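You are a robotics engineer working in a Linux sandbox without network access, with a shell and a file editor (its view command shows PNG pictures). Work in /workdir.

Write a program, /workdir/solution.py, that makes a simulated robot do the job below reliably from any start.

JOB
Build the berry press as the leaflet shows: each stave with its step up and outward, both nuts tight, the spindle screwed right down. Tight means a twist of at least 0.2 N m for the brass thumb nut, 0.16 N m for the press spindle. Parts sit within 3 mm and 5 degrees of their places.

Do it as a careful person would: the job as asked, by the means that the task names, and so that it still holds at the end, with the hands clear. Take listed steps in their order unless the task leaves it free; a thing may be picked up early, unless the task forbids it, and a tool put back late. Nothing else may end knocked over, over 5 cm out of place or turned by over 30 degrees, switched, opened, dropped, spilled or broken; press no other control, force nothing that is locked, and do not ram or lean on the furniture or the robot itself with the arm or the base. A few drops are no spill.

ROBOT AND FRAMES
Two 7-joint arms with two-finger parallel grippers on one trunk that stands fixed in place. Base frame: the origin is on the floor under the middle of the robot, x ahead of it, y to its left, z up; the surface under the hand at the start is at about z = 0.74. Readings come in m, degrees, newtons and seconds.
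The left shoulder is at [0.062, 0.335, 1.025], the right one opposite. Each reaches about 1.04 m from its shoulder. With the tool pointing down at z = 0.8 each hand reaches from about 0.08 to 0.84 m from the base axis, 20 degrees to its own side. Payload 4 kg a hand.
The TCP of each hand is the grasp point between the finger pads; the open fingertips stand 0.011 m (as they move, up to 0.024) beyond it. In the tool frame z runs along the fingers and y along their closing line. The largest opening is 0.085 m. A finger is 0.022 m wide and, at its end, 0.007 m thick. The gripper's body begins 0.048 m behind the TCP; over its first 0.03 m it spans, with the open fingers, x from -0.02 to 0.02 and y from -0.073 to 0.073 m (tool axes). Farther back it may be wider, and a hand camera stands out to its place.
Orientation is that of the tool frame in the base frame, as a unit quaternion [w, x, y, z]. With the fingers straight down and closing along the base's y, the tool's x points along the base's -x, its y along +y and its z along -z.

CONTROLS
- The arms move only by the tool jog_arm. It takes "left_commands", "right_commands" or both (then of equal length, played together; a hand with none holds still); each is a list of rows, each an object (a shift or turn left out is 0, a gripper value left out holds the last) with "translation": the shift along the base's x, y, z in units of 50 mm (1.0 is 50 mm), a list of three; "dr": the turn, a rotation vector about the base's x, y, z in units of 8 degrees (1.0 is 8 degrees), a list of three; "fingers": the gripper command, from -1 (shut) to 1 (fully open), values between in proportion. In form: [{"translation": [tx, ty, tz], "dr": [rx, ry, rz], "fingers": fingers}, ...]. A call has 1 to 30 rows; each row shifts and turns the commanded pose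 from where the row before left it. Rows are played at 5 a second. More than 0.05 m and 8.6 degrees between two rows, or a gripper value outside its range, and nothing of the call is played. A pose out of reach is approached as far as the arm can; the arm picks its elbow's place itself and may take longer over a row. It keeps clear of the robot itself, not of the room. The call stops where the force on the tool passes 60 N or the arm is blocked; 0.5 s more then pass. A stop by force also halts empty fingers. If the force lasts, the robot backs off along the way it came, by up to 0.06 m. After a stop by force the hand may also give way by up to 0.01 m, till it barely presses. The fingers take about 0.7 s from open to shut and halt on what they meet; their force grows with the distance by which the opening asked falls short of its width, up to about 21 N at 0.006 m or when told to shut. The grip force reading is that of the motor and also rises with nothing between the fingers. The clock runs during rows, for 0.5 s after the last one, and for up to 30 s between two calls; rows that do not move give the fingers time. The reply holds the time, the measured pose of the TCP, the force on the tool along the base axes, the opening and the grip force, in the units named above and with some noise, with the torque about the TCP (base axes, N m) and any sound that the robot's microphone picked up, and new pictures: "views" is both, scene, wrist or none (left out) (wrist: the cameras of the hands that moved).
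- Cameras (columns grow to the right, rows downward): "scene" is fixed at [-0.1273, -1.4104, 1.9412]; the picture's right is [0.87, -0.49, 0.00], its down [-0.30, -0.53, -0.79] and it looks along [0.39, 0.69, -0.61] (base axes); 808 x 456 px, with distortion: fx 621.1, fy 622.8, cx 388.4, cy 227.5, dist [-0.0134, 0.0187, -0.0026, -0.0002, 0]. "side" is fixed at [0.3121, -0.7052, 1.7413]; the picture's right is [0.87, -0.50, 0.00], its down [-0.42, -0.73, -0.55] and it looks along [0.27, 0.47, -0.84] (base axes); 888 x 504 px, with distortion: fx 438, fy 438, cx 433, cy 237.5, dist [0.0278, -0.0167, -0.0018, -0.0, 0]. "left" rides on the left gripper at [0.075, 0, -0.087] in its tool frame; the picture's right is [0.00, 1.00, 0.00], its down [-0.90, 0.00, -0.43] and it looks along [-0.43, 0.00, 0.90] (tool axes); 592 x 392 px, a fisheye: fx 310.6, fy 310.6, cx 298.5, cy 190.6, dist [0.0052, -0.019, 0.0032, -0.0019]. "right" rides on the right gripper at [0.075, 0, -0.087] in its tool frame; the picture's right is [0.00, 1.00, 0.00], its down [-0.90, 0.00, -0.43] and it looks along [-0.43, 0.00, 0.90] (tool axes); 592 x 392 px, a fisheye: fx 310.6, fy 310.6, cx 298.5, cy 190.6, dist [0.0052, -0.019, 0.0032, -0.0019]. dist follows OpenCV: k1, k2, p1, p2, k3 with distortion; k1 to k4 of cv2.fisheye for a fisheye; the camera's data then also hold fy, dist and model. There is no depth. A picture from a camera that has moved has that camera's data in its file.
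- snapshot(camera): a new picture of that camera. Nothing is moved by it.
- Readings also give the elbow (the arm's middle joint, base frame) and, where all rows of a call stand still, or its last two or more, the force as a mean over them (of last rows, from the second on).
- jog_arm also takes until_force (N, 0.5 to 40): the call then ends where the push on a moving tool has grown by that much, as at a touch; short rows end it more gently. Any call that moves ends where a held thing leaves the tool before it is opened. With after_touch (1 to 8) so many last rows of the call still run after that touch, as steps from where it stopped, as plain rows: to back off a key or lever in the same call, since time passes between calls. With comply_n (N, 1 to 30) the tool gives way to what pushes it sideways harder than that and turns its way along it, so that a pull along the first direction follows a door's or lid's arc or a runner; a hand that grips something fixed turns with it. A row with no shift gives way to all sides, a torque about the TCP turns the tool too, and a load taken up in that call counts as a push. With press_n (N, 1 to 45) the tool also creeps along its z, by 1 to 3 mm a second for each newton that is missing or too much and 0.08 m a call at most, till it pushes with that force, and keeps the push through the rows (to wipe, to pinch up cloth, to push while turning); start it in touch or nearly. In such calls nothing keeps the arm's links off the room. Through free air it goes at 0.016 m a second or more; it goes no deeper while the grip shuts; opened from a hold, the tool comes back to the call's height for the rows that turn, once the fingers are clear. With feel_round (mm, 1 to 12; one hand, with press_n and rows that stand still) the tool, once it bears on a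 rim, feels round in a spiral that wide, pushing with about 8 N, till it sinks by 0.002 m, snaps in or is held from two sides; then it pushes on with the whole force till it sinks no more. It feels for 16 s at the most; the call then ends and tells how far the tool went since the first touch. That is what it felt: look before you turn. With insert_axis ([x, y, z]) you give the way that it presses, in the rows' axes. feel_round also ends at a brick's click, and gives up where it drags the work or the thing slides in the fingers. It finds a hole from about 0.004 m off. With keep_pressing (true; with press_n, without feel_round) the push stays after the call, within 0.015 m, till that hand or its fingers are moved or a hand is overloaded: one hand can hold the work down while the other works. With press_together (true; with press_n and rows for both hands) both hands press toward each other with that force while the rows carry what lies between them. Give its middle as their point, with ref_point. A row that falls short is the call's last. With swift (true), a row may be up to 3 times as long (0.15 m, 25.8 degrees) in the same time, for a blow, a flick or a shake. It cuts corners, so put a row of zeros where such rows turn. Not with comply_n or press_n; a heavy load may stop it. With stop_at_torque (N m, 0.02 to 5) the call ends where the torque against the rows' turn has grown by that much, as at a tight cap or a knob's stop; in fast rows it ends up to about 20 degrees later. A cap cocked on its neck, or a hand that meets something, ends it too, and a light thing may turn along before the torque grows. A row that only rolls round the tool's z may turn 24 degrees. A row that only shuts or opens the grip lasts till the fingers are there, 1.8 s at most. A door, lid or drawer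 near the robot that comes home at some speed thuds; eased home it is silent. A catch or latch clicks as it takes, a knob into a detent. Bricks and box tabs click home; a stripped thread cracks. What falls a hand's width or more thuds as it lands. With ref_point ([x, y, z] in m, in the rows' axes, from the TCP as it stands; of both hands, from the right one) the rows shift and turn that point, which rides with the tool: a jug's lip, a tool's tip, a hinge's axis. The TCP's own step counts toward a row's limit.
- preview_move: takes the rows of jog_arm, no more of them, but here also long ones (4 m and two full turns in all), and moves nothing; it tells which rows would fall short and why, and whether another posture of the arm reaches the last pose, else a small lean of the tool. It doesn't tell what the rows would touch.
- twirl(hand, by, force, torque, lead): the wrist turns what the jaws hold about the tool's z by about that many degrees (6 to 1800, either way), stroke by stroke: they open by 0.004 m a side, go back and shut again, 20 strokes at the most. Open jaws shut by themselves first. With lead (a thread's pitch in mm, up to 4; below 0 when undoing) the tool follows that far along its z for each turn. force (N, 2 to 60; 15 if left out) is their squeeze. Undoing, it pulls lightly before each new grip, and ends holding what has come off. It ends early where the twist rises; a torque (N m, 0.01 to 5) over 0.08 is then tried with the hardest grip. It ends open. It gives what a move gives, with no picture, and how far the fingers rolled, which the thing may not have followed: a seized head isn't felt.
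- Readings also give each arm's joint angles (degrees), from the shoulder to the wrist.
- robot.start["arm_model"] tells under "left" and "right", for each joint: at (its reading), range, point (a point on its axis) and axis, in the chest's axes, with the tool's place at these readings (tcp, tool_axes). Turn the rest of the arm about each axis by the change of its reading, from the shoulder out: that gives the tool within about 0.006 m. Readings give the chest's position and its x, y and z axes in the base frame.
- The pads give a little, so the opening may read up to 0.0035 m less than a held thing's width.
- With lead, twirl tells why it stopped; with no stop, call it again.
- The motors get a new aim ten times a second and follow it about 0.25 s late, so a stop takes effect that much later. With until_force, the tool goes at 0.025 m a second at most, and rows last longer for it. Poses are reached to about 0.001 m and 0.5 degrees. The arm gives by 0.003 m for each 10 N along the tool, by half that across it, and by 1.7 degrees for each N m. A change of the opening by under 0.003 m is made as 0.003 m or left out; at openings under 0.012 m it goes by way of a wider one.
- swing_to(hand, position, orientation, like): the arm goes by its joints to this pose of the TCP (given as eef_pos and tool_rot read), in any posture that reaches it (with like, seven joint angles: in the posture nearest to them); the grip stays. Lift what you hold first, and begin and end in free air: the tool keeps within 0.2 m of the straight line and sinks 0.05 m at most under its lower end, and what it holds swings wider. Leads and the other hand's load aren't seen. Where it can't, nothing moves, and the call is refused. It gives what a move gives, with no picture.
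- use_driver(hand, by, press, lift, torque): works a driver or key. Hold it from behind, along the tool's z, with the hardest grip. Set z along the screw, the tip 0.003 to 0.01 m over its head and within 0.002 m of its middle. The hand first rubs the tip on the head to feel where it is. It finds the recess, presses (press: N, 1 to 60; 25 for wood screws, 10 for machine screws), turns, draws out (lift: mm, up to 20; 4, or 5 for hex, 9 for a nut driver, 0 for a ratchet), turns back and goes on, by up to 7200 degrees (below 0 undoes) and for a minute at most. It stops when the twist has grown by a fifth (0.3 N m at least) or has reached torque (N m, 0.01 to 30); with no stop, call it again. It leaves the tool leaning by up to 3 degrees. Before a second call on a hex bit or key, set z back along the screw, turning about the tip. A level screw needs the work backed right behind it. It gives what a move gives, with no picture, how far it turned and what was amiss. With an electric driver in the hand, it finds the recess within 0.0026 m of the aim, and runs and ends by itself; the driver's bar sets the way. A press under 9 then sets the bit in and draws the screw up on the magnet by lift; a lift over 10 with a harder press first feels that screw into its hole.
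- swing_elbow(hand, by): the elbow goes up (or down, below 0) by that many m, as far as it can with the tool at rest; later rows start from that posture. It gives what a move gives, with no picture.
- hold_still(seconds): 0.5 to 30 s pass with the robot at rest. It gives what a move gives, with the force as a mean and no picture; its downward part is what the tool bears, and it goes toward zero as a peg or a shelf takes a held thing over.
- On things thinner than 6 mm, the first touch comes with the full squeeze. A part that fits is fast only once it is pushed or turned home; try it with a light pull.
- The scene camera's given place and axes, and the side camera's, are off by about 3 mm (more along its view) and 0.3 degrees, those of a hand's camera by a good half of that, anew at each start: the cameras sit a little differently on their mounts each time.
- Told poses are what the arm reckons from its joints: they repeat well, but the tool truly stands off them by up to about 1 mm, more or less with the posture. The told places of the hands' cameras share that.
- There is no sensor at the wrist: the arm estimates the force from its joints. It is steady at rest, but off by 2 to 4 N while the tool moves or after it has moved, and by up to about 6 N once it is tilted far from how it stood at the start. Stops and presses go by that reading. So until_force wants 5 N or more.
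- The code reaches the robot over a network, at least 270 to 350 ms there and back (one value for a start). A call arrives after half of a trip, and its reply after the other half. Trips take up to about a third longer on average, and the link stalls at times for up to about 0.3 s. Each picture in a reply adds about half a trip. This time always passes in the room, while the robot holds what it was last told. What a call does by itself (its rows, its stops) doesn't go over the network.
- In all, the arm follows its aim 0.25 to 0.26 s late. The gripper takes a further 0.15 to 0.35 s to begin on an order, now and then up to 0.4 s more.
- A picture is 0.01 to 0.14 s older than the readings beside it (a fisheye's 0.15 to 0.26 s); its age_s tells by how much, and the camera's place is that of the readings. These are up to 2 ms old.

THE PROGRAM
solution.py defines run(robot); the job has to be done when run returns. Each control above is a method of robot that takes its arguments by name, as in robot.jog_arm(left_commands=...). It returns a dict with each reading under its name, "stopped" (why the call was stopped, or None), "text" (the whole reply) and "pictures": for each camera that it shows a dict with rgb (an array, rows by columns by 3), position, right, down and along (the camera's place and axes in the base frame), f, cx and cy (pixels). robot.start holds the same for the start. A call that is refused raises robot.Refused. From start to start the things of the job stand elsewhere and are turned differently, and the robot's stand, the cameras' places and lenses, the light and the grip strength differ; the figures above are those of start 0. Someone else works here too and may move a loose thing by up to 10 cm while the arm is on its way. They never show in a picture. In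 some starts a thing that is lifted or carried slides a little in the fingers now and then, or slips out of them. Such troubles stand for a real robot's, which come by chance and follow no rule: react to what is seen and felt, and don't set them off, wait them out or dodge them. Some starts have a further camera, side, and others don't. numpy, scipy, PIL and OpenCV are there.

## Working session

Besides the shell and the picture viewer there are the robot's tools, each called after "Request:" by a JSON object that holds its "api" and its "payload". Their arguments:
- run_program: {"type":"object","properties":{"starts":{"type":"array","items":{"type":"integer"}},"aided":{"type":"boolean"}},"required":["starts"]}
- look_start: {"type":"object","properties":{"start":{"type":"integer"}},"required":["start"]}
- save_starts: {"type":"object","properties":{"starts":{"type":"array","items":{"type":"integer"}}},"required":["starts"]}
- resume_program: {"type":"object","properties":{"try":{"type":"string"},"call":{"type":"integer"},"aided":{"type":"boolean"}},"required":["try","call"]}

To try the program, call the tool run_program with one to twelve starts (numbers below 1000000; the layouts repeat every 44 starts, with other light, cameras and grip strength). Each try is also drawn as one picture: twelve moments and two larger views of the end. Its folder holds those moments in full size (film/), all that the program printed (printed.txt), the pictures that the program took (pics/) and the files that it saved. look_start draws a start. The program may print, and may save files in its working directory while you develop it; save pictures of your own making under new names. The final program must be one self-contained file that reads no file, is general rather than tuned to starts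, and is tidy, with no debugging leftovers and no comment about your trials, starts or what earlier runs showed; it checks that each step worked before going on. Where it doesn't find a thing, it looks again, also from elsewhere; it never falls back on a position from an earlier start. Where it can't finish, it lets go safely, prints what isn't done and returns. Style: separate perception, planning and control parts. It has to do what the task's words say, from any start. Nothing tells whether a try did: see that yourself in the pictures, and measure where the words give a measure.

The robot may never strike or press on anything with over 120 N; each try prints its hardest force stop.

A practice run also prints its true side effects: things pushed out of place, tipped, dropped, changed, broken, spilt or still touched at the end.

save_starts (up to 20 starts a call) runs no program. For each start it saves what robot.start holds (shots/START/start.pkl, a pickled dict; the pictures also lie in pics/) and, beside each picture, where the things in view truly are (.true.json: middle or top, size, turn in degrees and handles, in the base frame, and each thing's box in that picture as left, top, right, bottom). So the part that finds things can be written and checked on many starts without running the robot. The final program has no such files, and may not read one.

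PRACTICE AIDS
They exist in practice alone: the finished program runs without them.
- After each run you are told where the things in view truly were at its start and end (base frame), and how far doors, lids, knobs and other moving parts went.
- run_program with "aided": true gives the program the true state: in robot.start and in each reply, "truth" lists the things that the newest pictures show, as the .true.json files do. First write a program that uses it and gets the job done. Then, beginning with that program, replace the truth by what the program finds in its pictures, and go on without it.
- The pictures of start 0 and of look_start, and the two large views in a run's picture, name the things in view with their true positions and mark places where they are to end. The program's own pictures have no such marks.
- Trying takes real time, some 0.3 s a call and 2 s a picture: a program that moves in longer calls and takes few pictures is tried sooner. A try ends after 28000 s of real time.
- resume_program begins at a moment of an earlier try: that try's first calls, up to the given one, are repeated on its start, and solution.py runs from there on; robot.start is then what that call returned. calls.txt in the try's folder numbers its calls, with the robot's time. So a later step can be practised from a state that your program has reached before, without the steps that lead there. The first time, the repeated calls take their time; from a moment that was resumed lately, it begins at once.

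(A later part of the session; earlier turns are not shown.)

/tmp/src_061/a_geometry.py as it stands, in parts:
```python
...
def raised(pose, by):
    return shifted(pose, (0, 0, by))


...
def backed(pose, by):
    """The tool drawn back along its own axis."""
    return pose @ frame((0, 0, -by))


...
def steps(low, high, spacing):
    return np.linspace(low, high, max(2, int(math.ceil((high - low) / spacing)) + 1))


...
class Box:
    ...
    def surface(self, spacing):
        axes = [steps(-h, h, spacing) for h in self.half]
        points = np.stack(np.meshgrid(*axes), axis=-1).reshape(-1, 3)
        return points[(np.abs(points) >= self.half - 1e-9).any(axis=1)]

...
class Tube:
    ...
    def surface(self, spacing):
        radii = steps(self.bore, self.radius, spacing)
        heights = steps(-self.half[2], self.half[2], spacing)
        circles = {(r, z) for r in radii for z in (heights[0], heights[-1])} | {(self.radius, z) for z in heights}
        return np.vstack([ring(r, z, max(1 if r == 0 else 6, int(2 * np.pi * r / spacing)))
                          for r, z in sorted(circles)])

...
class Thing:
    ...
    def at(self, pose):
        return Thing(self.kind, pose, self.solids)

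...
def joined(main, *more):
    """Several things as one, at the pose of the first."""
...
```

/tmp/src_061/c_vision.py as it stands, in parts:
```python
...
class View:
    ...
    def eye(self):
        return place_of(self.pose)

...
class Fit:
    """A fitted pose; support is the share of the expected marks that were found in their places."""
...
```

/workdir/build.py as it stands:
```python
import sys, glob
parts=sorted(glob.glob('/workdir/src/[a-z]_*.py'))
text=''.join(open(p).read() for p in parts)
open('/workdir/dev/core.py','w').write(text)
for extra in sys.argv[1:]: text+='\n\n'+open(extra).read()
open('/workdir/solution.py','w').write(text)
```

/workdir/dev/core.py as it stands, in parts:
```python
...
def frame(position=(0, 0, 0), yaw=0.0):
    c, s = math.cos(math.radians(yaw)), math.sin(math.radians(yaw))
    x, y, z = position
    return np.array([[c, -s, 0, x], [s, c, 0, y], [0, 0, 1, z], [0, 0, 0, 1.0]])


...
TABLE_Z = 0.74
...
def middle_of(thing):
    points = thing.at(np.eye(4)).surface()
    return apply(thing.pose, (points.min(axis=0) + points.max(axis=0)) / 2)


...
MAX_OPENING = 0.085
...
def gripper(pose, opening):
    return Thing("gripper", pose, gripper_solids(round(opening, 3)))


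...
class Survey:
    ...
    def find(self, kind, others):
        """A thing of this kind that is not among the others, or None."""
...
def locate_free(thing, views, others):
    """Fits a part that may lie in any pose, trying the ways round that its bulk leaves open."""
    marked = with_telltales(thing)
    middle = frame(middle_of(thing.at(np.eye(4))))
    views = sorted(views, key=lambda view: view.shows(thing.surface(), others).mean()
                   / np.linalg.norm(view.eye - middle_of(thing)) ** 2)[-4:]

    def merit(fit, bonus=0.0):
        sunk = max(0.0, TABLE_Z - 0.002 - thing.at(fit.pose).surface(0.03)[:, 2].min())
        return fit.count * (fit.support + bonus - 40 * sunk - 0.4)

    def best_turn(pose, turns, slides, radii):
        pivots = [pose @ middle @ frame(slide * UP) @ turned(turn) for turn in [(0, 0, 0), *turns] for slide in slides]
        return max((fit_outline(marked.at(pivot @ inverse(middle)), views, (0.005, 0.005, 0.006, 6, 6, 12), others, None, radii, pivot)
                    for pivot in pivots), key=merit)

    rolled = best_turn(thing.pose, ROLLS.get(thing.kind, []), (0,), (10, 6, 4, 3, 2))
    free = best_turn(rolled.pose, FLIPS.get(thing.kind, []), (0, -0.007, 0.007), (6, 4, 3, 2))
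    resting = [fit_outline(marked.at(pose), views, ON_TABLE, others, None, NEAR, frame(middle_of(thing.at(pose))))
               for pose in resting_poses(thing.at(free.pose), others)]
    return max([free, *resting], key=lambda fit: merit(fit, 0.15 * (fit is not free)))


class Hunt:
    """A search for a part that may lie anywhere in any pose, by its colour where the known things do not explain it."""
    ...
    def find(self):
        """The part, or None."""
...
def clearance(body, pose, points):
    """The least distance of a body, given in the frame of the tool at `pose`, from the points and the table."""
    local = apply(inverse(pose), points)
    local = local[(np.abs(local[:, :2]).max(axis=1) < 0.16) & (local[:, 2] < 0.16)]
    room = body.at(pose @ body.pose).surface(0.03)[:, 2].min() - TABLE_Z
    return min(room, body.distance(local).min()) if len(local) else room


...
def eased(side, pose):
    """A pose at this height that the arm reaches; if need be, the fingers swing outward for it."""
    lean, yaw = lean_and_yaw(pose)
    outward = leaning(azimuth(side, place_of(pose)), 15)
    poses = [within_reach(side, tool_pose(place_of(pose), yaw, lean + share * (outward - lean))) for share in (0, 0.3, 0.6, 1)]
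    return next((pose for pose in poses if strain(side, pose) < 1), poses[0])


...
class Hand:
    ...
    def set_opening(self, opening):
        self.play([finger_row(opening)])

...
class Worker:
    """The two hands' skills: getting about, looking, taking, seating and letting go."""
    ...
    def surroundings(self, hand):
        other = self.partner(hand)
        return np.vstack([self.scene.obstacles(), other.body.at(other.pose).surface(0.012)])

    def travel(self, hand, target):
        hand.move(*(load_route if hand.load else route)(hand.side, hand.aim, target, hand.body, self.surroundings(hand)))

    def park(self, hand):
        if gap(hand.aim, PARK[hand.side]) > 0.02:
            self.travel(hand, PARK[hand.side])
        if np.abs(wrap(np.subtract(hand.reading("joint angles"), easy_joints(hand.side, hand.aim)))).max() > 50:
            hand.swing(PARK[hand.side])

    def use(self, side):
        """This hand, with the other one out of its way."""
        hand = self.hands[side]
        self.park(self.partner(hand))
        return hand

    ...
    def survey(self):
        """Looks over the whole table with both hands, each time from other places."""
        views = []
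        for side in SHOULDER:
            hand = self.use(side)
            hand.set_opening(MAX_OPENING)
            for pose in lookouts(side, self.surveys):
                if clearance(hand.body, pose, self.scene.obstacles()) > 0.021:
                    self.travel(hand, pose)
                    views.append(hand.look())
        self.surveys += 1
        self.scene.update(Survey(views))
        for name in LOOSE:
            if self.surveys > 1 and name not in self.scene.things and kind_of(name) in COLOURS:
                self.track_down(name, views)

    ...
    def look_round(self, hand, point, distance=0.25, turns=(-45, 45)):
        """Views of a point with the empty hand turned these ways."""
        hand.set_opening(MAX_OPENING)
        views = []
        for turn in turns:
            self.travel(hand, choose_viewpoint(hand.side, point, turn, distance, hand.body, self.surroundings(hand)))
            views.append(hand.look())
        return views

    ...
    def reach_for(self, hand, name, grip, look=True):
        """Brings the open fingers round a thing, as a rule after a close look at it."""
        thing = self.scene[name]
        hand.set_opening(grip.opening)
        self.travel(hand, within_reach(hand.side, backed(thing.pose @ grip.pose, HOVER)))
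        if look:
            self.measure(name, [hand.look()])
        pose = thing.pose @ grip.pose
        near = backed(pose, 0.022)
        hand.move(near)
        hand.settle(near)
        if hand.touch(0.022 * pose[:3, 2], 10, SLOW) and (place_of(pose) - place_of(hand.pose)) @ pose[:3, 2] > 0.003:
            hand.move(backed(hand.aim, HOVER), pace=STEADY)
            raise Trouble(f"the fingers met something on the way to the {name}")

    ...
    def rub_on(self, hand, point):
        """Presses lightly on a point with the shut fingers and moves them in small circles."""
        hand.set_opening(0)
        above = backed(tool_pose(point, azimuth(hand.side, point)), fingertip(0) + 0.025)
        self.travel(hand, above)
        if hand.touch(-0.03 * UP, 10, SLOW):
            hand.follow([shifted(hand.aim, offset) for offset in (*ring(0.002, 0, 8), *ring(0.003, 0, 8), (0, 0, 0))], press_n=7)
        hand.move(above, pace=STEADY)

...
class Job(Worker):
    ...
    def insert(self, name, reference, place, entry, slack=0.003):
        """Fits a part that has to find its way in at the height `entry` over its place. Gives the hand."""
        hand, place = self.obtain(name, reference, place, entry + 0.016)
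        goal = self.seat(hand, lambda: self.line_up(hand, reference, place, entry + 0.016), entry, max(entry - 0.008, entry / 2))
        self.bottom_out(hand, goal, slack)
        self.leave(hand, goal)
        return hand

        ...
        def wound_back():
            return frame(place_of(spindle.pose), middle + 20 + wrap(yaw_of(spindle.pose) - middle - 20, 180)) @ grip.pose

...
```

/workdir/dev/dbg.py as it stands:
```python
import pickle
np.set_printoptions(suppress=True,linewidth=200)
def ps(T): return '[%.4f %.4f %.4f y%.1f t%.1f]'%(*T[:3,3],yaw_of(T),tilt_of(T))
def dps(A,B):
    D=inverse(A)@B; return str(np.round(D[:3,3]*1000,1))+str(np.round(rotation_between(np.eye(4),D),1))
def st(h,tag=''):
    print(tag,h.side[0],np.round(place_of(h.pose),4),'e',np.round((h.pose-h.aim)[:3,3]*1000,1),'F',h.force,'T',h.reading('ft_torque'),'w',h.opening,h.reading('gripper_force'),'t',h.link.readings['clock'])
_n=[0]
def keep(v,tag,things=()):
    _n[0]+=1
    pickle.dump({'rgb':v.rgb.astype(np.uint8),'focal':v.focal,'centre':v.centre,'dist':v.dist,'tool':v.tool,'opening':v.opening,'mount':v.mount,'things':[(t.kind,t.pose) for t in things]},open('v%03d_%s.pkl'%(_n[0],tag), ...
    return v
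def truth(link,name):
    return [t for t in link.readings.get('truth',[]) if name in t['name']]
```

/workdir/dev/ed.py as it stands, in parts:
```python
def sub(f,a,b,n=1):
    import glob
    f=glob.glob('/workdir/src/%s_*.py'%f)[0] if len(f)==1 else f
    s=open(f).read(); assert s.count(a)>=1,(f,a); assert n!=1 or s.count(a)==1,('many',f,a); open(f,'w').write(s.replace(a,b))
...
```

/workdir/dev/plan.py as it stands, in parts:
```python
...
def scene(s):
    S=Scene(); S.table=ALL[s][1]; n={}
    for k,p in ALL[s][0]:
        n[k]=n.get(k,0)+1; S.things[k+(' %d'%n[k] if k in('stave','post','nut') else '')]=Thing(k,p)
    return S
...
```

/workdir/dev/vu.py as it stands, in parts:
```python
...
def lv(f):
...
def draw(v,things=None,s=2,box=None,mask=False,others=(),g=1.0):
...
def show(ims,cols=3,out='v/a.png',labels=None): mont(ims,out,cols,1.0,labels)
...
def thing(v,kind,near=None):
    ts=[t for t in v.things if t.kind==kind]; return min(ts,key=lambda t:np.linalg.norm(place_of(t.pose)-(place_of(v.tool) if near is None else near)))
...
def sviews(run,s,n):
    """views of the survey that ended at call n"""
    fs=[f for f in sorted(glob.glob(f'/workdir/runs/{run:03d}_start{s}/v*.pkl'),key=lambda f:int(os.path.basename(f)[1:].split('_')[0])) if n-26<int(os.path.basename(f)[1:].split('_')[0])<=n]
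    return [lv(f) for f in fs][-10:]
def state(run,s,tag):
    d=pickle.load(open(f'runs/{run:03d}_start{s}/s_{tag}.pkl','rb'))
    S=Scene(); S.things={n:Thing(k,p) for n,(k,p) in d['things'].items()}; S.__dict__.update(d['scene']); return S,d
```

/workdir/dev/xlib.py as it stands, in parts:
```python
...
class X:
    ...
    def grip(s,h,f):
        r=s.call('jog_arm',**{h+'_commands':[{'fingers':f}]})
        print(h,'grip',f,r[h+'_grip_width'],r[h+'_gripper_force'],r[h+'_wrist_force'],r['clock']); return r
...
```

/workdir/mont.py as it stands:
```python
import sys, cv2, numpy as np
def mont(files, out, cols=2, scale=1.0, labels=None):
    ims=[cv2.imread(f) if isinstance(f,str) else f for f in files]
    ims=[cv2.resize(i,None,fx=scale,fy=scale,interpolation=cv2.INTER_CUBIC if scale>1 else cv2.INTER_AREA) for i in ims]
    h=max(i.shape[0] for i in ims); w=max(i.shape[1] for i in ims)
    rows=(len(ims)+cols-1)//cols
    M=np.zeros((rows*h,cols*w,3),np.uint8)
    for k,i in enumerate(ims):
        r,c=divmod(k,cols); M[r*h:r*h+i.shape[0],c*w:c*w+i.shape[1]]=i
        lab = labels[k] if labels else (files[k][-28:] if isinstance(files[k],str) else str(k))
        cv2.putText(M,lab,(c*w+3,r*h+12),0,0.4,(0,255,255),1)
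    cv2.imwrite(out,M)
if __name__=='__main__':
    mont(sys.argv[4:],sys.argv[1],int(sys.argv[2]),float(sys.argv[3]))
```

View /workdir/v/a.png

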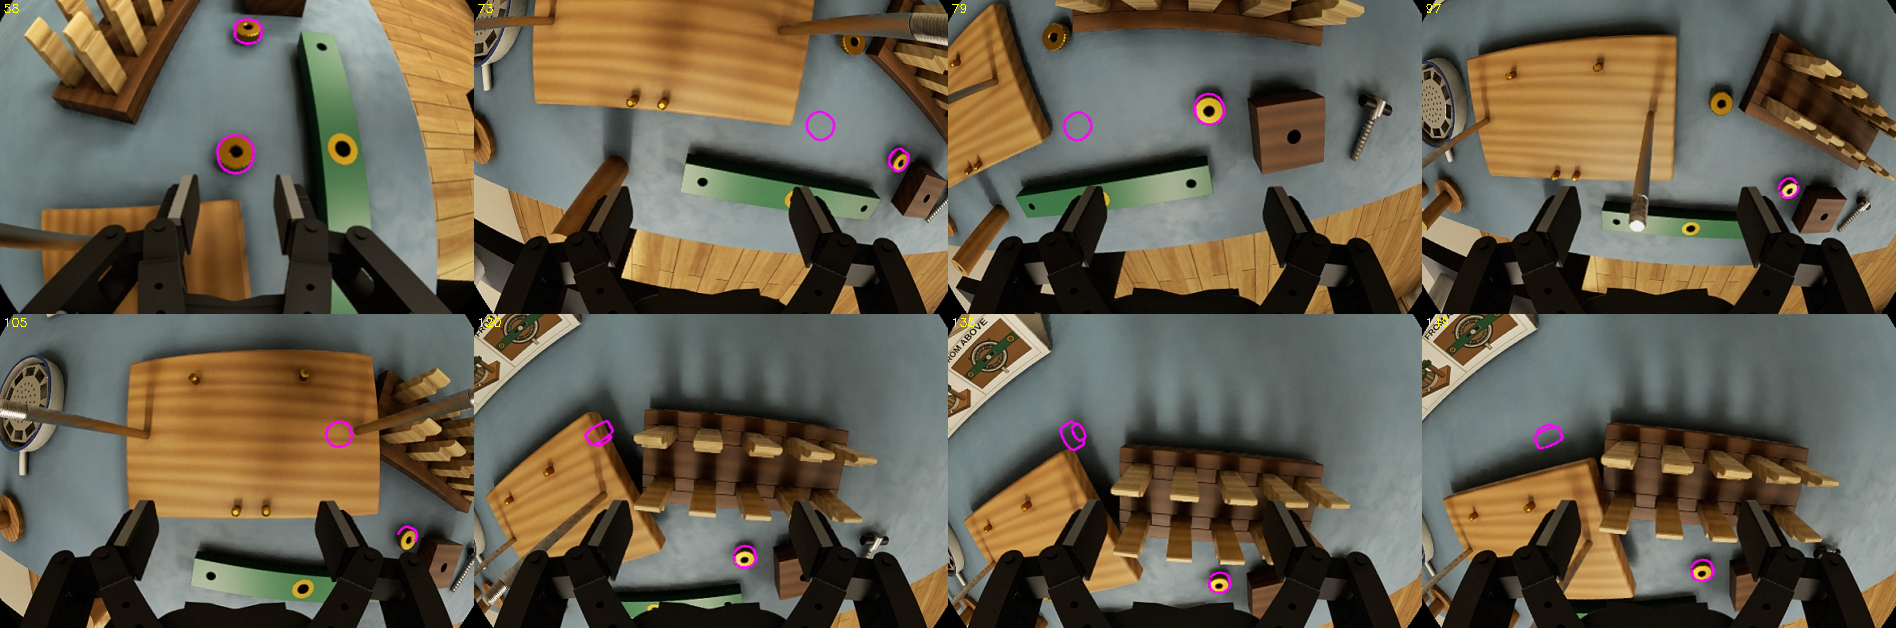

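```bash
cd /workdir
grep -h "hunt nut\|STATE\|plan_move\|plan_drag\|TROUBLE" runs/062_start{3,28,11}/log.txt | cut -c1-150 | head -90; cat src/b_shapes.py
```

```text
[54] plan_move nut [0.4600 -0.2187 0.7400 y-0.0 t0.0] -> ('right', '[0.4978 -0.6415 0.7530 y-30.0 t90.0]')
[82] hunt nut 3 [0.4958 -0.6388 0.7507 y-70.1 t87.8] mid [ 0.492 -0.645  0.751] 26s
[82] STATE nut 1 [0.4958 -0.6388 0.7507 y-70.1 t87.8]
[82] plan_move nut [0.4958 -0.6388 0.7507 y-70.1 t87.8] -> None
[82] plan_drag right [0.4907 -0.6468 0.7913 y-30.0 t180.0] [-0.035  0.     0.   ]
[98] hunt nut 3 [0.4725 -0.6347 0.7506 y152.2 t88.1] mid [ 0.469 -0.641  0.751] 16s
[98] plan_move nut [0.4725 -0.6347 0.7506 y152.2 t88.1] -> None
[98] plan_drag right [0.4701 -0.6442 0.7910 y-30.0 t180.0] [-0.03  -0.017  0.   ]
[113] hunt nut 3 [0.4589 -0.6498 0.7550 y-85.0 t180.0] mid [ 0.459 -0.65   0.748] 35s
[113] plan_move nut [0.4589 -0.6498 0.7550 y-85.0 t180.0] -> ('right', '[0.4520 -0.6480 0.7550 y-90.0 t180.0]')
[129] STATE nut 1 [0.4520 -0.6480 0.7550 y-90.0 t180.0]
[129] plan_move nut [0.4520 -0.6480 0.7550 y-90.0 t180.0] -> ('right', '[0.4585 -0.6442 0.7530 y120.0 t90.0]')
[154] hunt nut 3 [0.4616 -0.6454 0.7508 y-75.5 t91.6] mid [ 0.455 -0.649  0.751] 29s
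[154] STATE nut 1 [0.4616 -0.6454 0.7508 y-75.5 t91.6]
[154] plan_move nut [0.4616 -0.6454 0.7508 y-75.5 t91.6] -> ('right', '[0.4520 -0.6480 0.7400 y0.0 t0.0]')
[180] hunt nut 3 [0.4522 -0.6482 0.7400 y66.9 t0.0] mid [ 0.452 -0.648  0.747] 17s
[180] STATE nut 1 [0.4522 -0.6482 0.7400 y66.9 t0.0]
[180] plan_move nut [0.5063 -0.3056 0.7400 y-0.0 t0.0] -> ('right', '[0.6238 -0.5785 0.7530 y-3.4 t90.0]')
[208] hunt nut 3 [0.6219 -0.5773 0.7505 y-32.3 t89.9] mid [ 0.618 -0.584  0.751] 12s
[208] STATE nut 2 [0.6219 -0.5773 0.7505 y-32.3 t89.9]
[208] plan_move nut [0.6219 -0.5773 0.7505 y-32.3 t89.9] -> None
[208] plan_drag right [0.6161 -0.5855 0.7907 y-30.0 t180.0] [0.035 0.    0.   ]
[223] hunt nut 3 [0.6326 -0.5811 0.7506 y18.9 t90.7] mid [ 0.63  -0.588  0.751] 22s
[223] plan_move nut [0.6326 -0.5811 0.7506 y18.9 t90.7] -> None
[223] plan_drag right [0.6304 -0.5858 0.7908 y-30.0 t180.0] [0.035 0.    0.   ]
[237] hunt nut 3 [0.6473 -0.5864 0.7439 y-34.9 t43.5] mid [ 0.647 -0.592  0.749] 15s
[237] plan_move nut [0.6473 -0.5864 0.7439 y-34.9 t43.5] -> None
[237] plan_drag right [0.6454 -0.5872 0.7909 y-30.0 t180.0] [-0.03  -0.017  0.   ]
[252] hunt nut 3 [0.6398 -0.5908 0.7519 y153.7 t92.8] mid [ 0.637 -0.598  0.752] 15s
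[252] TROUBLE no hand can move the nut 2 < persist <lambda> flips until set_aside
[264] hunt nut 3 [0.6392 -0.5914 0.7506 y-22.8 t86.9] mid [ 0.636 -0.598  0.751] 24s
[264] STATE nut 2 [0.6392 -0.5914 0.7506 y-22.8 t86.9]
[264] plan_move nut [0.6392 -0.5914 0.7506 y-22.8 t86.9] -> None
[264] plan_drag right [0.6336 -0.5991 0.7912 y-30.0 t180.0] [-0.    -0.035  0.   ]
[280] hunt nut 3 [0.6397 -0.6152 0.7507 y-25.1 t90.7] mid [ 0.637 -0.622  0.751] 18s
[280] plan_move nut [0.6397 -0.6152 0.7507 y-25.1 t90.7] -> None
[280] plan_drag right [0.6365 -0.6194 0.7908 y-30.0 t180.0] [0.035 0.    0.   ]
[295] hunt nut 3 [0.6571 -0.6195 0.7457 y-101.1 t45.0] mid [ 0.656 -0.625  0.751] 14s
[295] plan_move nut [0.6571 -0.6195 0.7457 y-101.1 t45.0] -> None
[295] plan_drag right [0.6569 -0.6209 0.7927 y-30.0 t180.0] [-0.    -0.035  0.   ]
[310] hunt nut 3 [0.6553 -0.6542 0.7550 y50.0 t180.0] mid [ 0.655 -0.654  0.748] 11s
[310] TROUBLE no hand can move the nut 2 < persist <lambda> flips until set_aside
[322] hunt nut 3 [0.6547 -0.6542 0.7550 y-125.0 t180.0] mid [ 0.655 -0.654  0.748] 24s
[322] STATE nut 2 [0.6547 -0.6542 0.7550 y-125.0 t180.0]
[322] plan_move nut [0.6547 -0.6542 0.7550 y-125.0 t180.0] -> ('right', '[0.6238 -0.5785 0.7530 y-30.0 t90.0]')
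[350] hunt nut 3 [0.6214 -0.5758 0.7530 y-121.8 t90.0] mid [ 0.617 -0.582  0.753] 15s
[350] STATE nut 2 [0.6214 -0.5758 0.7530 y-121.8 t90.0]
[350] plan_move nut [0.6214 -0.5758 0.7530 y-121.8 t90.0] -> ('right', '[0.5360 -0.5430 0.7400 y120.0 t0.0]')
[375] hunt nut 3 [0.5371 -0.5446 0.7400 y-148.7 t0.0] mid [ 0.537 -0.545  0.747] 16s
[375] STATE nut 2 [0.5371 -0.5446 0.7400 y-148.7 t0.0]
[54] plan_move nut [0.4259 -0.2241 0.7400 y-0.0 t0.0] -> ('right', '[0.5113 -0.5915 0.7530 y150.0 t90.0]')
[78] hunt nut 3 [0.5151 -0.5941 0.7530 y60.0 t90.0] mid [ 0.519 -0.588  0.753] 21s
[78] STATE nut 1 [0.5151 -0.5941 0.7530 y60.0 t90.0]
[78] plan_move nut [0.5151 -0.5941 0.7530 y60.0 t90.0] -> ('right', '[0.5150 -0.5850 0.7550 y-120.0 t180.0]')
[103] hunt nut 3 [0.5150 -0.5845 0.7550 y20.0 t180.0] mid [ 0.515 -0.584  0.748] 25s
[103] STATE nut 1 [0.5150 -0.5845 0.7550 y20.0 t180.0]
[103] plan_move nut [0.5150 -0.5845 0.7550 y20.0 t180.0] -> ('right', '[0.5215 -0.5812 0.7530 y-60.0 t90.0]')
[131] hunt nut 3 [0.5258 -0.5850 0.7530 y-150.2 t90.0] mid [ 0.519 -0.589  0.753] 22s
[131] STATE nut 1 [0.5258 -0.5850 0.7530 y-150.2 t90.0]
[131] plan_move nut [0.5258 -0.5850 0.7530 y-150.2 t90.0] -> ('right', '[0.5150 -0.5850 0.7400 y-120.0 t0.0]')
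[158] hunt nut 3 [0.5145 -0.5854 0.7400 y98.0 t0.0] mid [ 0.515 -0.585  0.747] 32s
[158] STATE nut 1 [0.5145 -0.5854 0.7400 y98.0 t0.0]
[158] plan_move nut [0.3256 -0.1575 0.7400 y0.0 t0.0] -> ('left', '[0.4348 0.6475 0.7530 y-123.4 t90.0]')
[187] hunt nut 3 [0.4324 0.6467 0.7530 y116.5 t90.0] mid [0.429 0.653 0.753] 26s
[187] STATE nut 2 [0.4324 0.6467 0.7530 y116.5 t90.0]
[187] plan_move nut [0.4324 0.6467 0.7530 y116.5 t90.0] -> ('left', '[0.4310 0.6540 0.7550 y-60.0 t180.0]')
[215] hunt nut 3 [0.4310 0.6519 0.7550 y-164.9 t180.0] mid [0.431 0.652 0.748] 18s
[215] STATE nut 2 [0.4310 0.6519 0.7550 y-164.9 t180.0]
[215] plan_move nut [0.4310 0.6519 0.7550 y-164.9 t180.0] -> ('left', '[0.4375 0.6503 0.7530 y-120.0 t90.0]')
[240] hunt nut 3 [0.4371 0.6479 0.7505 y-128.6 t87.4] mid [0.431 0.652 0.751] 19s
[240] STATE nut 2 [0.4371 0.6479 0.7505 y-128.6 t87.4]
[240] plan_move nut [0.4371 0.6479 0.7505 y-128.6 t87.4] -> ('left', '[0.4375 0.6503 0.7530 y-120.0 t90.0]')
[256] STATE nut 2 [0.4375 0.6503 0.7530 y-120.0 t90.0]
[256] plan_move nut [0.4375 0.6503 0.7530 y-120.0 t90.0] -> ('left', '[0.4940 0.6120 0.7400 y150.0 t0.0]')
[282] hunt nut 3 [0.4922 0.6122 0.7400 y57.8 t0.0] mid [0.492 0.612 0.747] 22s
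[282] STATE nut 2 [0.4922 0.6122 0.7400 y57.8 t0.0]
[54] plan_move nut [0.5292 -0.2250 0.7400 y0.0 t0.0] -> ('right', '[0.4348 -0.7045 0.7530 y-3.4 t90.0]')
[80] hunt nut 3 [0.4315 -0.7030 0.7530 y-118.7 t90.0] mid [ 0.428 -0.71   0.753] 33s
[80] STATE nut 1 [0.4315 -0.7030 0.7530 y-118.7 t90.0]
[80] plan_move nut [0.4315 -0.7030 0.7530 y-118.7 t90.0] -> ('right', '[0.4310 -0.7320 0.7550 y-150.0 t180.0]')
[109] hunt nut 3 [0.4293 -0.7337 0.7550 y15.0 t180.0] mid [ 0.429 -0.734  0.748] 32s
[109] STATE nut 1 [0.4293 -0.7337 0.7550 y15.0 t180.0]
[109] plan_move nut [0.4293 -0.7337 0.7550 y15.0 t180.0] -> ('right', '[0.4273 -0.7385 0.7530 y150.0 t90.0]')
[120] TROUBLE the right hand stopped in row 3 (right hand): the held thing left the tool; the commanded pose is now the measured one < flips until set
[148] hunt nut 10 [0.4278 -0.7447 0.7550 y45.0 t180.0] mid [ 0.428 -0.745  0.748] 51s
[157] hunt nut 13 [0.4269 -0.7453 0.7550 y95.0 t180.0] mid [ 0.427 -0.745  0.748] 43s
[157] STATE nut 1 [0.4269 -0.7453 0.7550 y95.0 t180.0]
[157] plan_move nut [0.4269 -0.7453 0.7550 y95.0 t180.0] -> ('right', '[0.4273 -0.7385 0.7530 y150.0 t90.0]')
[185] hunt nut 3 [0.4270 -0.7394 0.7509 y150.9 t88.8] mid [ 0.431 -0.733  0.751] 18s
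[185] STATE nut 1 [0.4270 -0.7394 0.7509 y150.9 t88.8]


# Each part's origin lies in the middle of its underside. The x axis points to the base's two
# close pins, along the pan's spout, to the side of a stave that has the step, and along the beam.
TABLE_Z = 0.74
BASE_TOP, PIN_HEIGHT = 0.028, 0.012
ROD_Y, THREAD_TOP, ROD_TOP = 0.1, 0.181, 0.192
PAN_RADIUS, PAN_WALL, PAN_HEIGHT, PAN_PLATE = 0.066, 0.004, 0.03, 0.022
SLOT_RADIUS, SLOT_FLOOR = 0.044, 0.004
STAVE_STEP, STAVE_LENGTH, TAB_MIDDLE = 0.075, 0.095, -0.0025
HOOP_RADIUS, HOOP_WALL, HOOP_HEIGHT = 0.0505, 0.004, 0.016
STAMP_HEIGHT = 0.097
POST_HEIGHT = 0.124
BEAM_HEIGHT = 0.022
NUT_HEIGHT, NUT_COLLAR = 0.015, 0.005
BLOCK_HEIGHT = 0.036
SHAFT_LENGTH, BAR_Z, BAR_LENGTH, SPINDLE_LENGTH = 0.06, 0.0695, 0.055, 0.079

PINS = [(0.0706, -0.0135), (0.0706, 0.0135), (-0.051, -0.051), (-0.051, 0.051)]
PAN_HOLES = np.vstack([ring(r, PAN_PLATE, n, 90) for r, n in ((0.0084, 6), (0.0175, 12), (0.0266, 18))])
PAN_SLOTS = [frame(yaw=36 * k) @ frame((SLOT_RADIUS, 0, SLOT_FLOOR)) for k in range(10)]
RACK_SLOTS = [frame((x, y, 0.005)) for x in (0.026, -0.026) for y in (-0.084, -0.042, 0, 0.042, 0.084)]
ALONG_X = turned((0, 90, 0))
ALONG_Y = turned((-90, 0, 0))

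SHAPES = {
    "base": [Box((-0.08, 0.08), (-0.125, 0.125), (0.004, BASE_TOP - 0.0035), "wood")]
    + [Tube(0.004, (BASE_TOP, ROD_TOP - 0.001), "steel", pose=frame((0, y, 0))) for y in (-ROD_Y, ROD_Y)]
    + [Tube(0.004, (BASE_TOP, BASE_TOP + PIN_HEIGHT), pose=frame((x, y, 0))) for x, y in PINS]
    + [Box((-0.0765, 0.0765), (-0.1215, 0.1215), (0.02, BASE_TOP))],
    "pan": [Tube(PAN_RADIUS, (0, PAN_HEIGHT), "enamel", bore=PAN_RADIUS - PAN_WALL),
            Tube(0.053, (0, PAN_PLATE)), Tube(PAN_RADIUS - PAN_WALL, (0, 0.003)),
            Tube(0.0055, (PAN_RADIUS, 0.098), "white", pose=frame((0, 0, 0.012)) @ ALONG_X)],
    "stave": [Box((-0.006, 0.006), (-0.01, 0.01), (0, STAVE_STEP), "pale"),
              Box((-0.006, 0.001), (-0.01, 0.01), (STAVE_STEP, STAVE_LENGTH - 0.003), "pale"),
              Box((-0.006, -0.002), (-0.01, 0.01), (STAVE_LENGTH - 0.003, STAVE_LENGTH), "pale")],
    "hoop": [Tube(HOOP_RADIUS, (0, HOOP_HEIGHT), "green", bore=HOOP_RADIUS - HOOP_WALL)],
    "stamp": [Tube(0.036, (0, 0.012), "wood"), Tube(0.014, (0.012, STAMP_HEIGHT), "wood")],
    "post": [Tube(0.015, (0, POST_HEIGHT), "wood", bore=0.005)],
    "beam": [Box((-0.12, 0.12), (-0.017, 0.017), (0, BEAM_HEIGHT), "green")],
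    "nut": [Tube(0.013, (NUT_COLLAR, NUT_HEIGHT), "brass"), Tube(0.008, (0, NUT_COLLAR), "collar")],
    "spindle": [Tube(0.006, (0, SHAFT_LENGTH), "steel"), Tube(0.0095, (SHAFT_LENGTH, SPINDLE_LENGTH), "steel"),
                Tube(0.0068, (-BAR_LENGTH / 2, BAR_LENGTH / 2), "black", pose=frame((0, 0, BAR_Z)) @ ALONG_Y)],
    "rack": [Box((-0.047, 0.047), (-0.106, 0.106), (0, 0.022), "dark")],
    "block": [Box((-0.0315, 0.0315), (-0.0315, 0.0315), (0, BLOCK_HEIGHT), "dark")],
    "leaflet": [Box((0, 0.3), (-0.21, 0.21), (-0.003, 0), "white", pose=turned((0, -60.5, 0))),
                Box((0.15, 0.152), (-0.21, 0.21), (0, 0.26)), Box((0, 0.18), (-0.21, 0.21), (0, 0.002))],
}


def middle_of(thing):
    points = thing.at(np.eye(4)).surface()
    return apply(thing.pose, (points.min(axis=0) + points.max(axis=0)) / 2)


def at_rest(kind, tilt, roll=0):
    """A part rolled about its z axis, tipped toward x and set on something level with its middle over the origin."""
    thing = Thing(kind, turned((0, tilt, 0)) @ frame(yaw=roll))
    return shifted(thing.pose, -np.array([*middle_of(thing)[:2], thing.surface()[:, 2].min()]))


# How each kind can rest on something level; the usual way comes first.
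REST_POSES = {kind: [np.eye(4)] for kind in SHAPES}
REST_POSES["stave"] += [at_rest("stave", 90, roll) for roll in (0, 90, 180, 270)]
REST_POSES["post"] += [at_rest("post", 90)]
REST_POSES["stamp"] += [at_rest("stamp", 104.5), at_rest("stamp", 180)]
REST_POSES["beam"] += [at_rest("beam", 90, 90), at_rest("beam", 180)]
REST_POSES["nut"] += [at_rest("nut", 45), at_rest("nut", 90), at_rest("nut", 180)]
REST_POSES["spindle"] = [frame((-0.04, 0, 0.006)) @ turned((0, 86.7, 0))]

STAVE_FACES = [Box((0.001, 0.006), (-0.01, 0.01), (STAVE_STEP, STAVE_STEP + 0.0001), "ledge"),
               Box((0.006, 0.0061), (-0.01, 0.01), (0, STAVE_STEP), "front"),
               Box((-0.0061, -0.006), (-0.01, 0.01), (0, STAVE_LENGTH), "back")]
BUSH = Tube(0.0125, (BEAM_HEIGHT, BEAM_HEIGHT + 0.0001), "brass", bore=0.006)
NUT_FACES = [Tube(0.0123, (NUT_HEIGHT - 0.0001, NUT_HEIGHT), "top", bore=0.005),
             Tube(0.0123, (NUT_COLLAR, NUT_COLLAR + 0.0001), "underside"), Tube(0.0077, (0, 0.0001), "end", bore=0.0045)]
TELLTALES = {"stave": STAVE_FACES, "beam": [BUSH], "nut": NUT_FACES}
BEAM_HOLES = np.array([(-ROD_Y, 0, 0), (ROD_Y, 0, 0)])
RODS = [frame((0, y, 0)) for y in (ROD_Y, -ROD_Y)]
ON_BASE = frame((0, 0, BASE_TOP))
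NUT_PITCH, SPINDLE_PITCH = 0.00125, 0.005
MAX_OPENING = 0.085


def with_telltales(thing):
    """A part with the marks that tell which way round it is."""
    return Thing(thing.kind, thing.pose, SHAPES[thing.kind] + TELLTALES.get(thing.kind, []))


def filled_rack(pose, marks=()):
    return joined(Thing("rack", pose), *(Thing("stave", pose @ slot, [*SHAPES["stave"], *marks]) for slot in RACK_SLOTS))


def turns_of(pose, kind):
    """The poses in which a part looks and works just as at `pose`."""
    yaws = {"pan": (0,), "stave": (0,), "beam": (0, 180)}.get(kind, range(0, 360, 30))
    return [pose @ frame(yaw=yaw) for yaw in yaws]


def fingertip(opening):
    """How far the fingertips stand beyond the TCP; they swing forward as they shut."""
    return math.sqrt(0.0575 ** 2 - (opening / 2 - 0.0057) ** 2) - 0.033


def gripper(pose, opening):
    return Thing("gripper", pose, gripper_solids(round(opening, 3)))


@functools.lru_cache(maxsize=None)
def gripper_solids(opening):
    """The hand in its tool frame; the first nine solids are those that its camera sees."""
    def link(start, end, half_width):
        dy, dz = end[0] - start[0], end[1] - start[1]
        place = frame((0, *start)) @ turned((-math.degrees(math.atan2(dy, dz)), 0, 0))
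        return Box((-half_width, half_width), (-0.006, 0.006), (-0.005, math.hypot(dy, dz) + 0.005), pose=place)

    tip, pad = fingertip(opening), opening / 2
    crank = 0.8 * (1 - opening / MAX_OPENING)
    knuckle = (0.0306 + 0.0315 * math.cos(crank) + 0.0041 * math.sin(crank),
               -0.0835 + 0.0315 * math.sin(crank) - 0.0041 * math.cos(crank))
    solids = []
    for s in (-1, 1):
        solids += [Box((-0.011, 0.011), (s * pad, s * (pad + 0.0075)), (tip - 0.04, tip)),
                   link((s * 0.0132, -0.0775), (s * (pad + 0.0075), tip - 0.0445), 0.0195),
                   link((s * (pad + 0.0075), tip - 0.0445), (s * (pad + 0.0255), tip - 0.051), 0.0135),
                   link((s * knuckle[0], knuckle[1]), (s * (pad + 0.0255), tip - 0.051), 0.0145)]
    solids += [Box((-0.02, 0.02), (-0.04, 0.04), (-0.1, -0.066)),
               Tube(0.0385, (-0.145, -0.095)),
               Box((-0.058, -0.03), (-0.018, 0.018), (-0.118, -0.08)),
               Box((0.062, 0.098), (-0.016, 0.016), (-0.115, -0.081)),
               Box((0.03, 0.077), (-0.046, 0.046), (-0.162, -0.14)),
               Tube(0.047, (-0.35, -0.145))]
    return solids
```

```bash
cd /workdir/dev; cat > /tmp/e1.py <<'E'
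from vu import *
ims=[]
for run,s,ns,P in ((62,3,(76,79,82),frame((0.4958,-0.6388,0.7507))),(62,3,(202,205,208),None)):
    nxt=[f for f in sorted(glob.glob(f'runs/{run:03d}_start{s}/v*.pkl')) if int(os.path.basename(f)[1:4])>ns[-1]][0]
    fs=[f for f in sorted(glob.glob(f'runs/{run:03d}_start{s}/v*.pkl')) if int(os.path.basename(f)[1:4])<=ns[-1]][-3:]
    vs=[lv(f) for f in fs]
    v=lv(nxt)
    others=[t for t in vs[0].things if t.kind!='nut']
    table=state(run,s,'0')[0].table
    others=[t for t in state(run,s,'0')[0].things.values() if t.kind!='nut']
    t=Hunt(vs,'nut',others,table).find(); print(ps(t.pose))
    for v in vs: ims.append(draw(v,[t],6,(middle_of(t),28,28)))
    for v in vs: ims.append(draw(v,[],6,(middle_of(t),28,28)))
show(ims,6)
E
PYTHONPATH=$PYTHONPATH:. python3 /tmp/e1.py; grep -h "grip nut" /workdir/runs/062_start3/log.txt | head; cat /workdir/dev/h/*.py | wc -l; ls /workdir/dev/h
```

```text
[0.4958 -0.6388 0.7507 y151.7 t88.0]
[0.6219 -0.5773 0.7505 y148.6 t90.2]
[63] grip nut 1 right miss [ 0.  -0.3 -0.3] [0.4689 -0.2142 0.7688 y32.7 t150.0] lean30
[119] grip nut 1 right miss [-0.  -0.  -0.3] [0.4671 -0.6545 0.7665 y-29.9 t180.0] lean0
[135] grip nut 1 right miss [-1.1  0.   0.4] [0.4644 -0.6423 0.7639 y-150.4 t120.0] lean60
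[161] grip nut 1 right miss [-0.3  0.   0.2] [0.4379 -0.6625 0.7667 y19.5 t118.3] lean62
[189] grip nut 2 right miss [-0.9  0.2 -0.1] [0.5152 -0.3056 0.7692 y2.8 t150.0] lean30
[331] grip nut 2 right miss [ 0.4  0.7 -0.5] [0.6428 -0.6589 0.7632 y21.6 t120.0] lean60
[356] grip nut 2 right miss [-0.1 -0.1 -0.5] [0.6057 -0.6021 0.7632 y58.5 t120.0] lean60
792
common.py
dropdata.py
dropfn.py
drops.py
full.py
p1.py
p10.py
p11.py
p12.py
p13.py
p14.py
p15.py
p16.py
p17.py
p18.py
p19.py
p2.py
p20.py
p21.py
p22.py
p23.py
p24.py
p3.py
p4.py
p5.py
p6.py
p7.py
p8.py
p9.py
q1.py
r1.py
x.py
```

View /workdir/v/a.png

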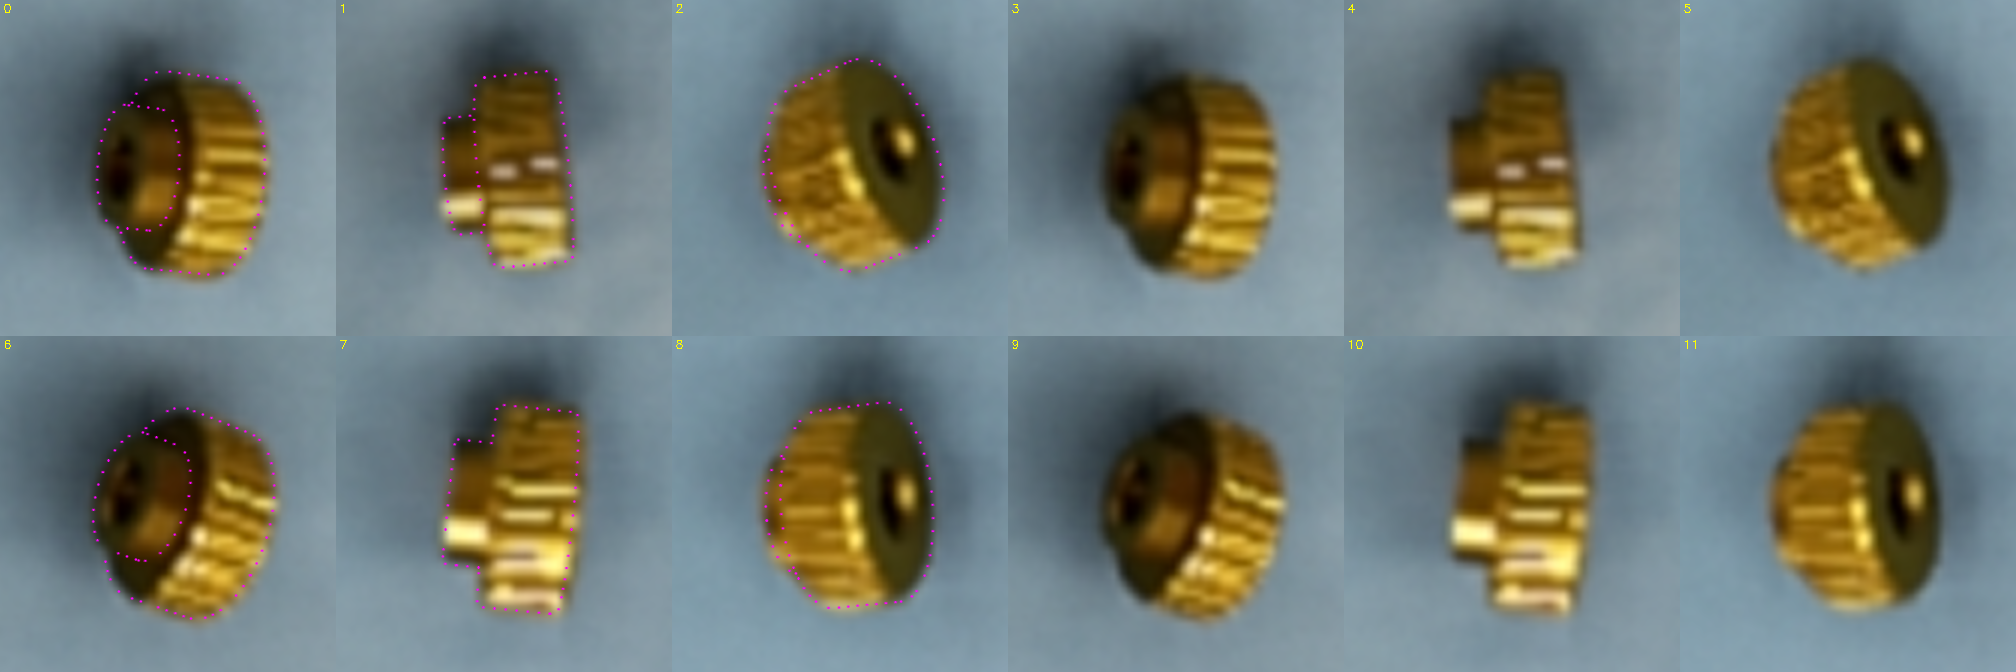

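```bash
cd /workdir; cat > /tmp/ed1.py <<'E'
import sys; sys.path.insert(0,'/workdir/dev')
from ed import *
sub('d','''    return max([free, *resting], key=lambda fit: merit(fit, 0.15 * (fit is not free)))
''','''    best = max([free, *resting], key=lambda fit: merit(fit, 0.15 * (fit is not free)))
    return Fit(raised(best.pose, max(0.0, depth(best.pose))), best.support, best.count)
''')
sub('d','''    def merit(fit, bonus=0.0):
        sunk = max(0.0, TABLE_Z - 0.002 - thing.at(fit.pose).surface(0.03)[:, 2].min())
        return fit.count * (fit.support + bonus - 40 * sunk - 0.4)
''','''    def depth(pose):
        return TABLE_Z - thing.at(pose).surface(0.03)[:, 2].min()

    def merit(fit, bonus=0.0):
        return fit.count * (fit.support + bonus - 40 * max(0.0, depth(fit.pose) - 0.002) - 0.4)
''')
sub('g','''    def park(self, hand):
''','''    def adjust(self, hand, opening):
        """Opens or shuts the empty fingers, higher up if they would meet something here."""
        swept = joined(*(gripper(np.eye(4), width) for width in np.linspace(hand.opening, opening, 5)))
        points = self.surroundings(hand)
        rise = next((z for z in steps(0, 0.2, 0.02) if clearance(swept, raised(hand.aim, z), points) > 0.004), 0)
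        if rise:
            self.travel(hand, eased(hand.side, raised(hand.aim, rise)))
        hand.set_opening(opening)

    def park(self, hand):
''')
sub('g','''        """Views of a point with the empty hand turned these ways."""
        hand.set_opening(MAX_OPENING)
''','''        """Views of a point with the empty hand turned these ways."""
        self.adjust(hand, MAX_OPENING)
''')
sub('g','''        thing = self.scene[name]
        hand.set_opening(grip.opening)
        self.travel(''','''        thing = self.scene[name]
        self.adjust(hand, grip.opening)
        self.travel(''')
sub('g','''        hand = self.use(side)
        hand.set_opening(0)
        self.travel(hand, backed(pose, 0.03))''','''        hand = self.use(side)
        self.adjust(hand, 0)
        self.travel(hand, backed(pose, 0.03))''')
sub('g','''moves them in small circles."""
        hand.set_opening(0)''','''moves them in small circles."""
        self.adjust(hand, 0)''')
sub('h','''        hand.set_opening(grip.opening)
        self.travel(hand, raised(wound_back(), 0.035))''','''        self.adjust(hand, grip.opening)
        self.travel(hand, raised(wound_back(), 0.035))''')
E
python3 /tmp/ed1.py; grep -n "def joined" -A12 src/a_geometry.py; grep -n "def steps" -A5 src/a_geometry.py; grep -n "class Fit" -A14 src/c_vision.py; cat mk.sh; cat dev/h/drops.py; cat dev/rep.sh
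```

```text
268:def joined(main, *more):
269-    """Several things as one, at the pose of the first."""
270-    solids = list(main.solids)
271-    for thing in more:
272-        for solid in map(copy.copy, thing.solids):
273-            solid.pose = inverse(main.pose) @ thing.pose @ solid.pose
274-            solids.append(solid)
275-    return Thing(main.kind, main.pose, solids)
112:def steps(low, high, spacing):
113-    return np.linspace(low, high, max(2, int(math.ceil((high - low) / spacing)) + 1))
114-
115-
116-def ramp(values, low, high):
117-    return np.clip((values - low) / (high - low), 0, 1)
182:class Fit:
183-    """A fitted pose; support is the share of the expected marks that were found in their places."""
184-
185-    def __init__(self, pose, support, count):
186-        self.pose, self.support, self.count = pose, support, count
187-
188-    def good(self, support=0.5, count=12):
189-        return self.support >= support and self.count >= count
190-
191-
192-def edge_marks(thing, view, others, radius, contrast):
193-    points, normals = visible_outline(thing, view, others)
194-    if not len(points):
195-        return points, normals, normals, np.zeros(0)
196-    pixels = view.project(points)
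#!/bin/bash
# usage: mk.sh [RUN:START step] [LAST]
cd /workdir; : > /tmp/opt.py
if [ -n "$1" ] && [ "$1" != "-" ]; then d=$(printf %03d ${1%:*})_start${1#*:}; echo "RESUME=('$d','$2')" >> /tmp/opt.py; echo $d $(grep -h "saved $2 " runs/$d/log.txt | tail -1); fi
[ -n "$3" ] && echo "LAST=$3" >> /tmp/opt.py
python3 build.py dev/dbg.py dev/h/common.py dev/h/full.py /tmp/opt.py $EXTRA; python3 -m pyflakes dev/core.py 2>/dev/null
import random
RATE=globals().get('RATE',0.15); _R=[None]
_co=Worker.close_on
def close_on(self,hand,name,grip):
    _co(self,hand,name,grip)
    if _R[0] is None: _R[0]=random.Random(int(1e4*self.link.robot.start['left_eef_pos'][0])+CALLS[0]+globals().get('SEED',0))
    r=_R[0]; rate=RATE*(0.6 if 'stave' in name else 1.4)
    hand.doom=(r.uniform(0.01,0.03) if r.random()<0.2 else r.uniform(0.03,0.45)) if r.random()<rate else None
Worker.close_on=close_on
_fo=Hand.follow
def follow(self,poses,**o):
    if not self.load or getattr(self,'doom',None) is None or o: return _fo(self,poses,**o)
    d=np.cumsum([np.linalg.norm(place_of(b)-place_of(a)) for a,b in zip([self.aim,*poses],poses)])
    if not len(d) or d[-1]<self.doom:
        self.doom-=d[-1] if len(d) else 0; return _fo(self,poses,**o)
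    k=int(np.argmax(d>=self.doom)); self.doom=None
    if k>25: _fo(self,poses[:k-5]); poses=poses[k-5:]; k=5
    rows,end=rows_along(self.aim,poses[:k+1])
    for r in rows[max(0,k-1):]: r.update(finger_row(min(0.085,self.opening+0.012)))
    r=self.play(rows); self.aim=self.pose
    log('DROP',self.load_name,ps(self.carried.pose),r['stopped'])
    self.rest(3); self.set_opening(0)
    return 'dropped it (harness)'
Hand.follow=follow
#!/bin/bash
for d in /workdir/runs/$(printf %03d $1)_start${2:-*}; do echo "#### $(basename $d) $(grep saved $d/log.txt | tail -1)"; grep -E "TROUBLE|STOP|SOUND|MISSING \['|Error" $d/log.txt | grep -v "twirl the twist\|torque grew" | sed 's/< .*persist//; s/; the commanded pose is now the measured one//' | cut -c1-${W:-150} | head -${N:-25}; done
```

```bash
cd /workdir; ./mk.sh; cp -r src /tmp/src_063
```

```text
(no output)
```

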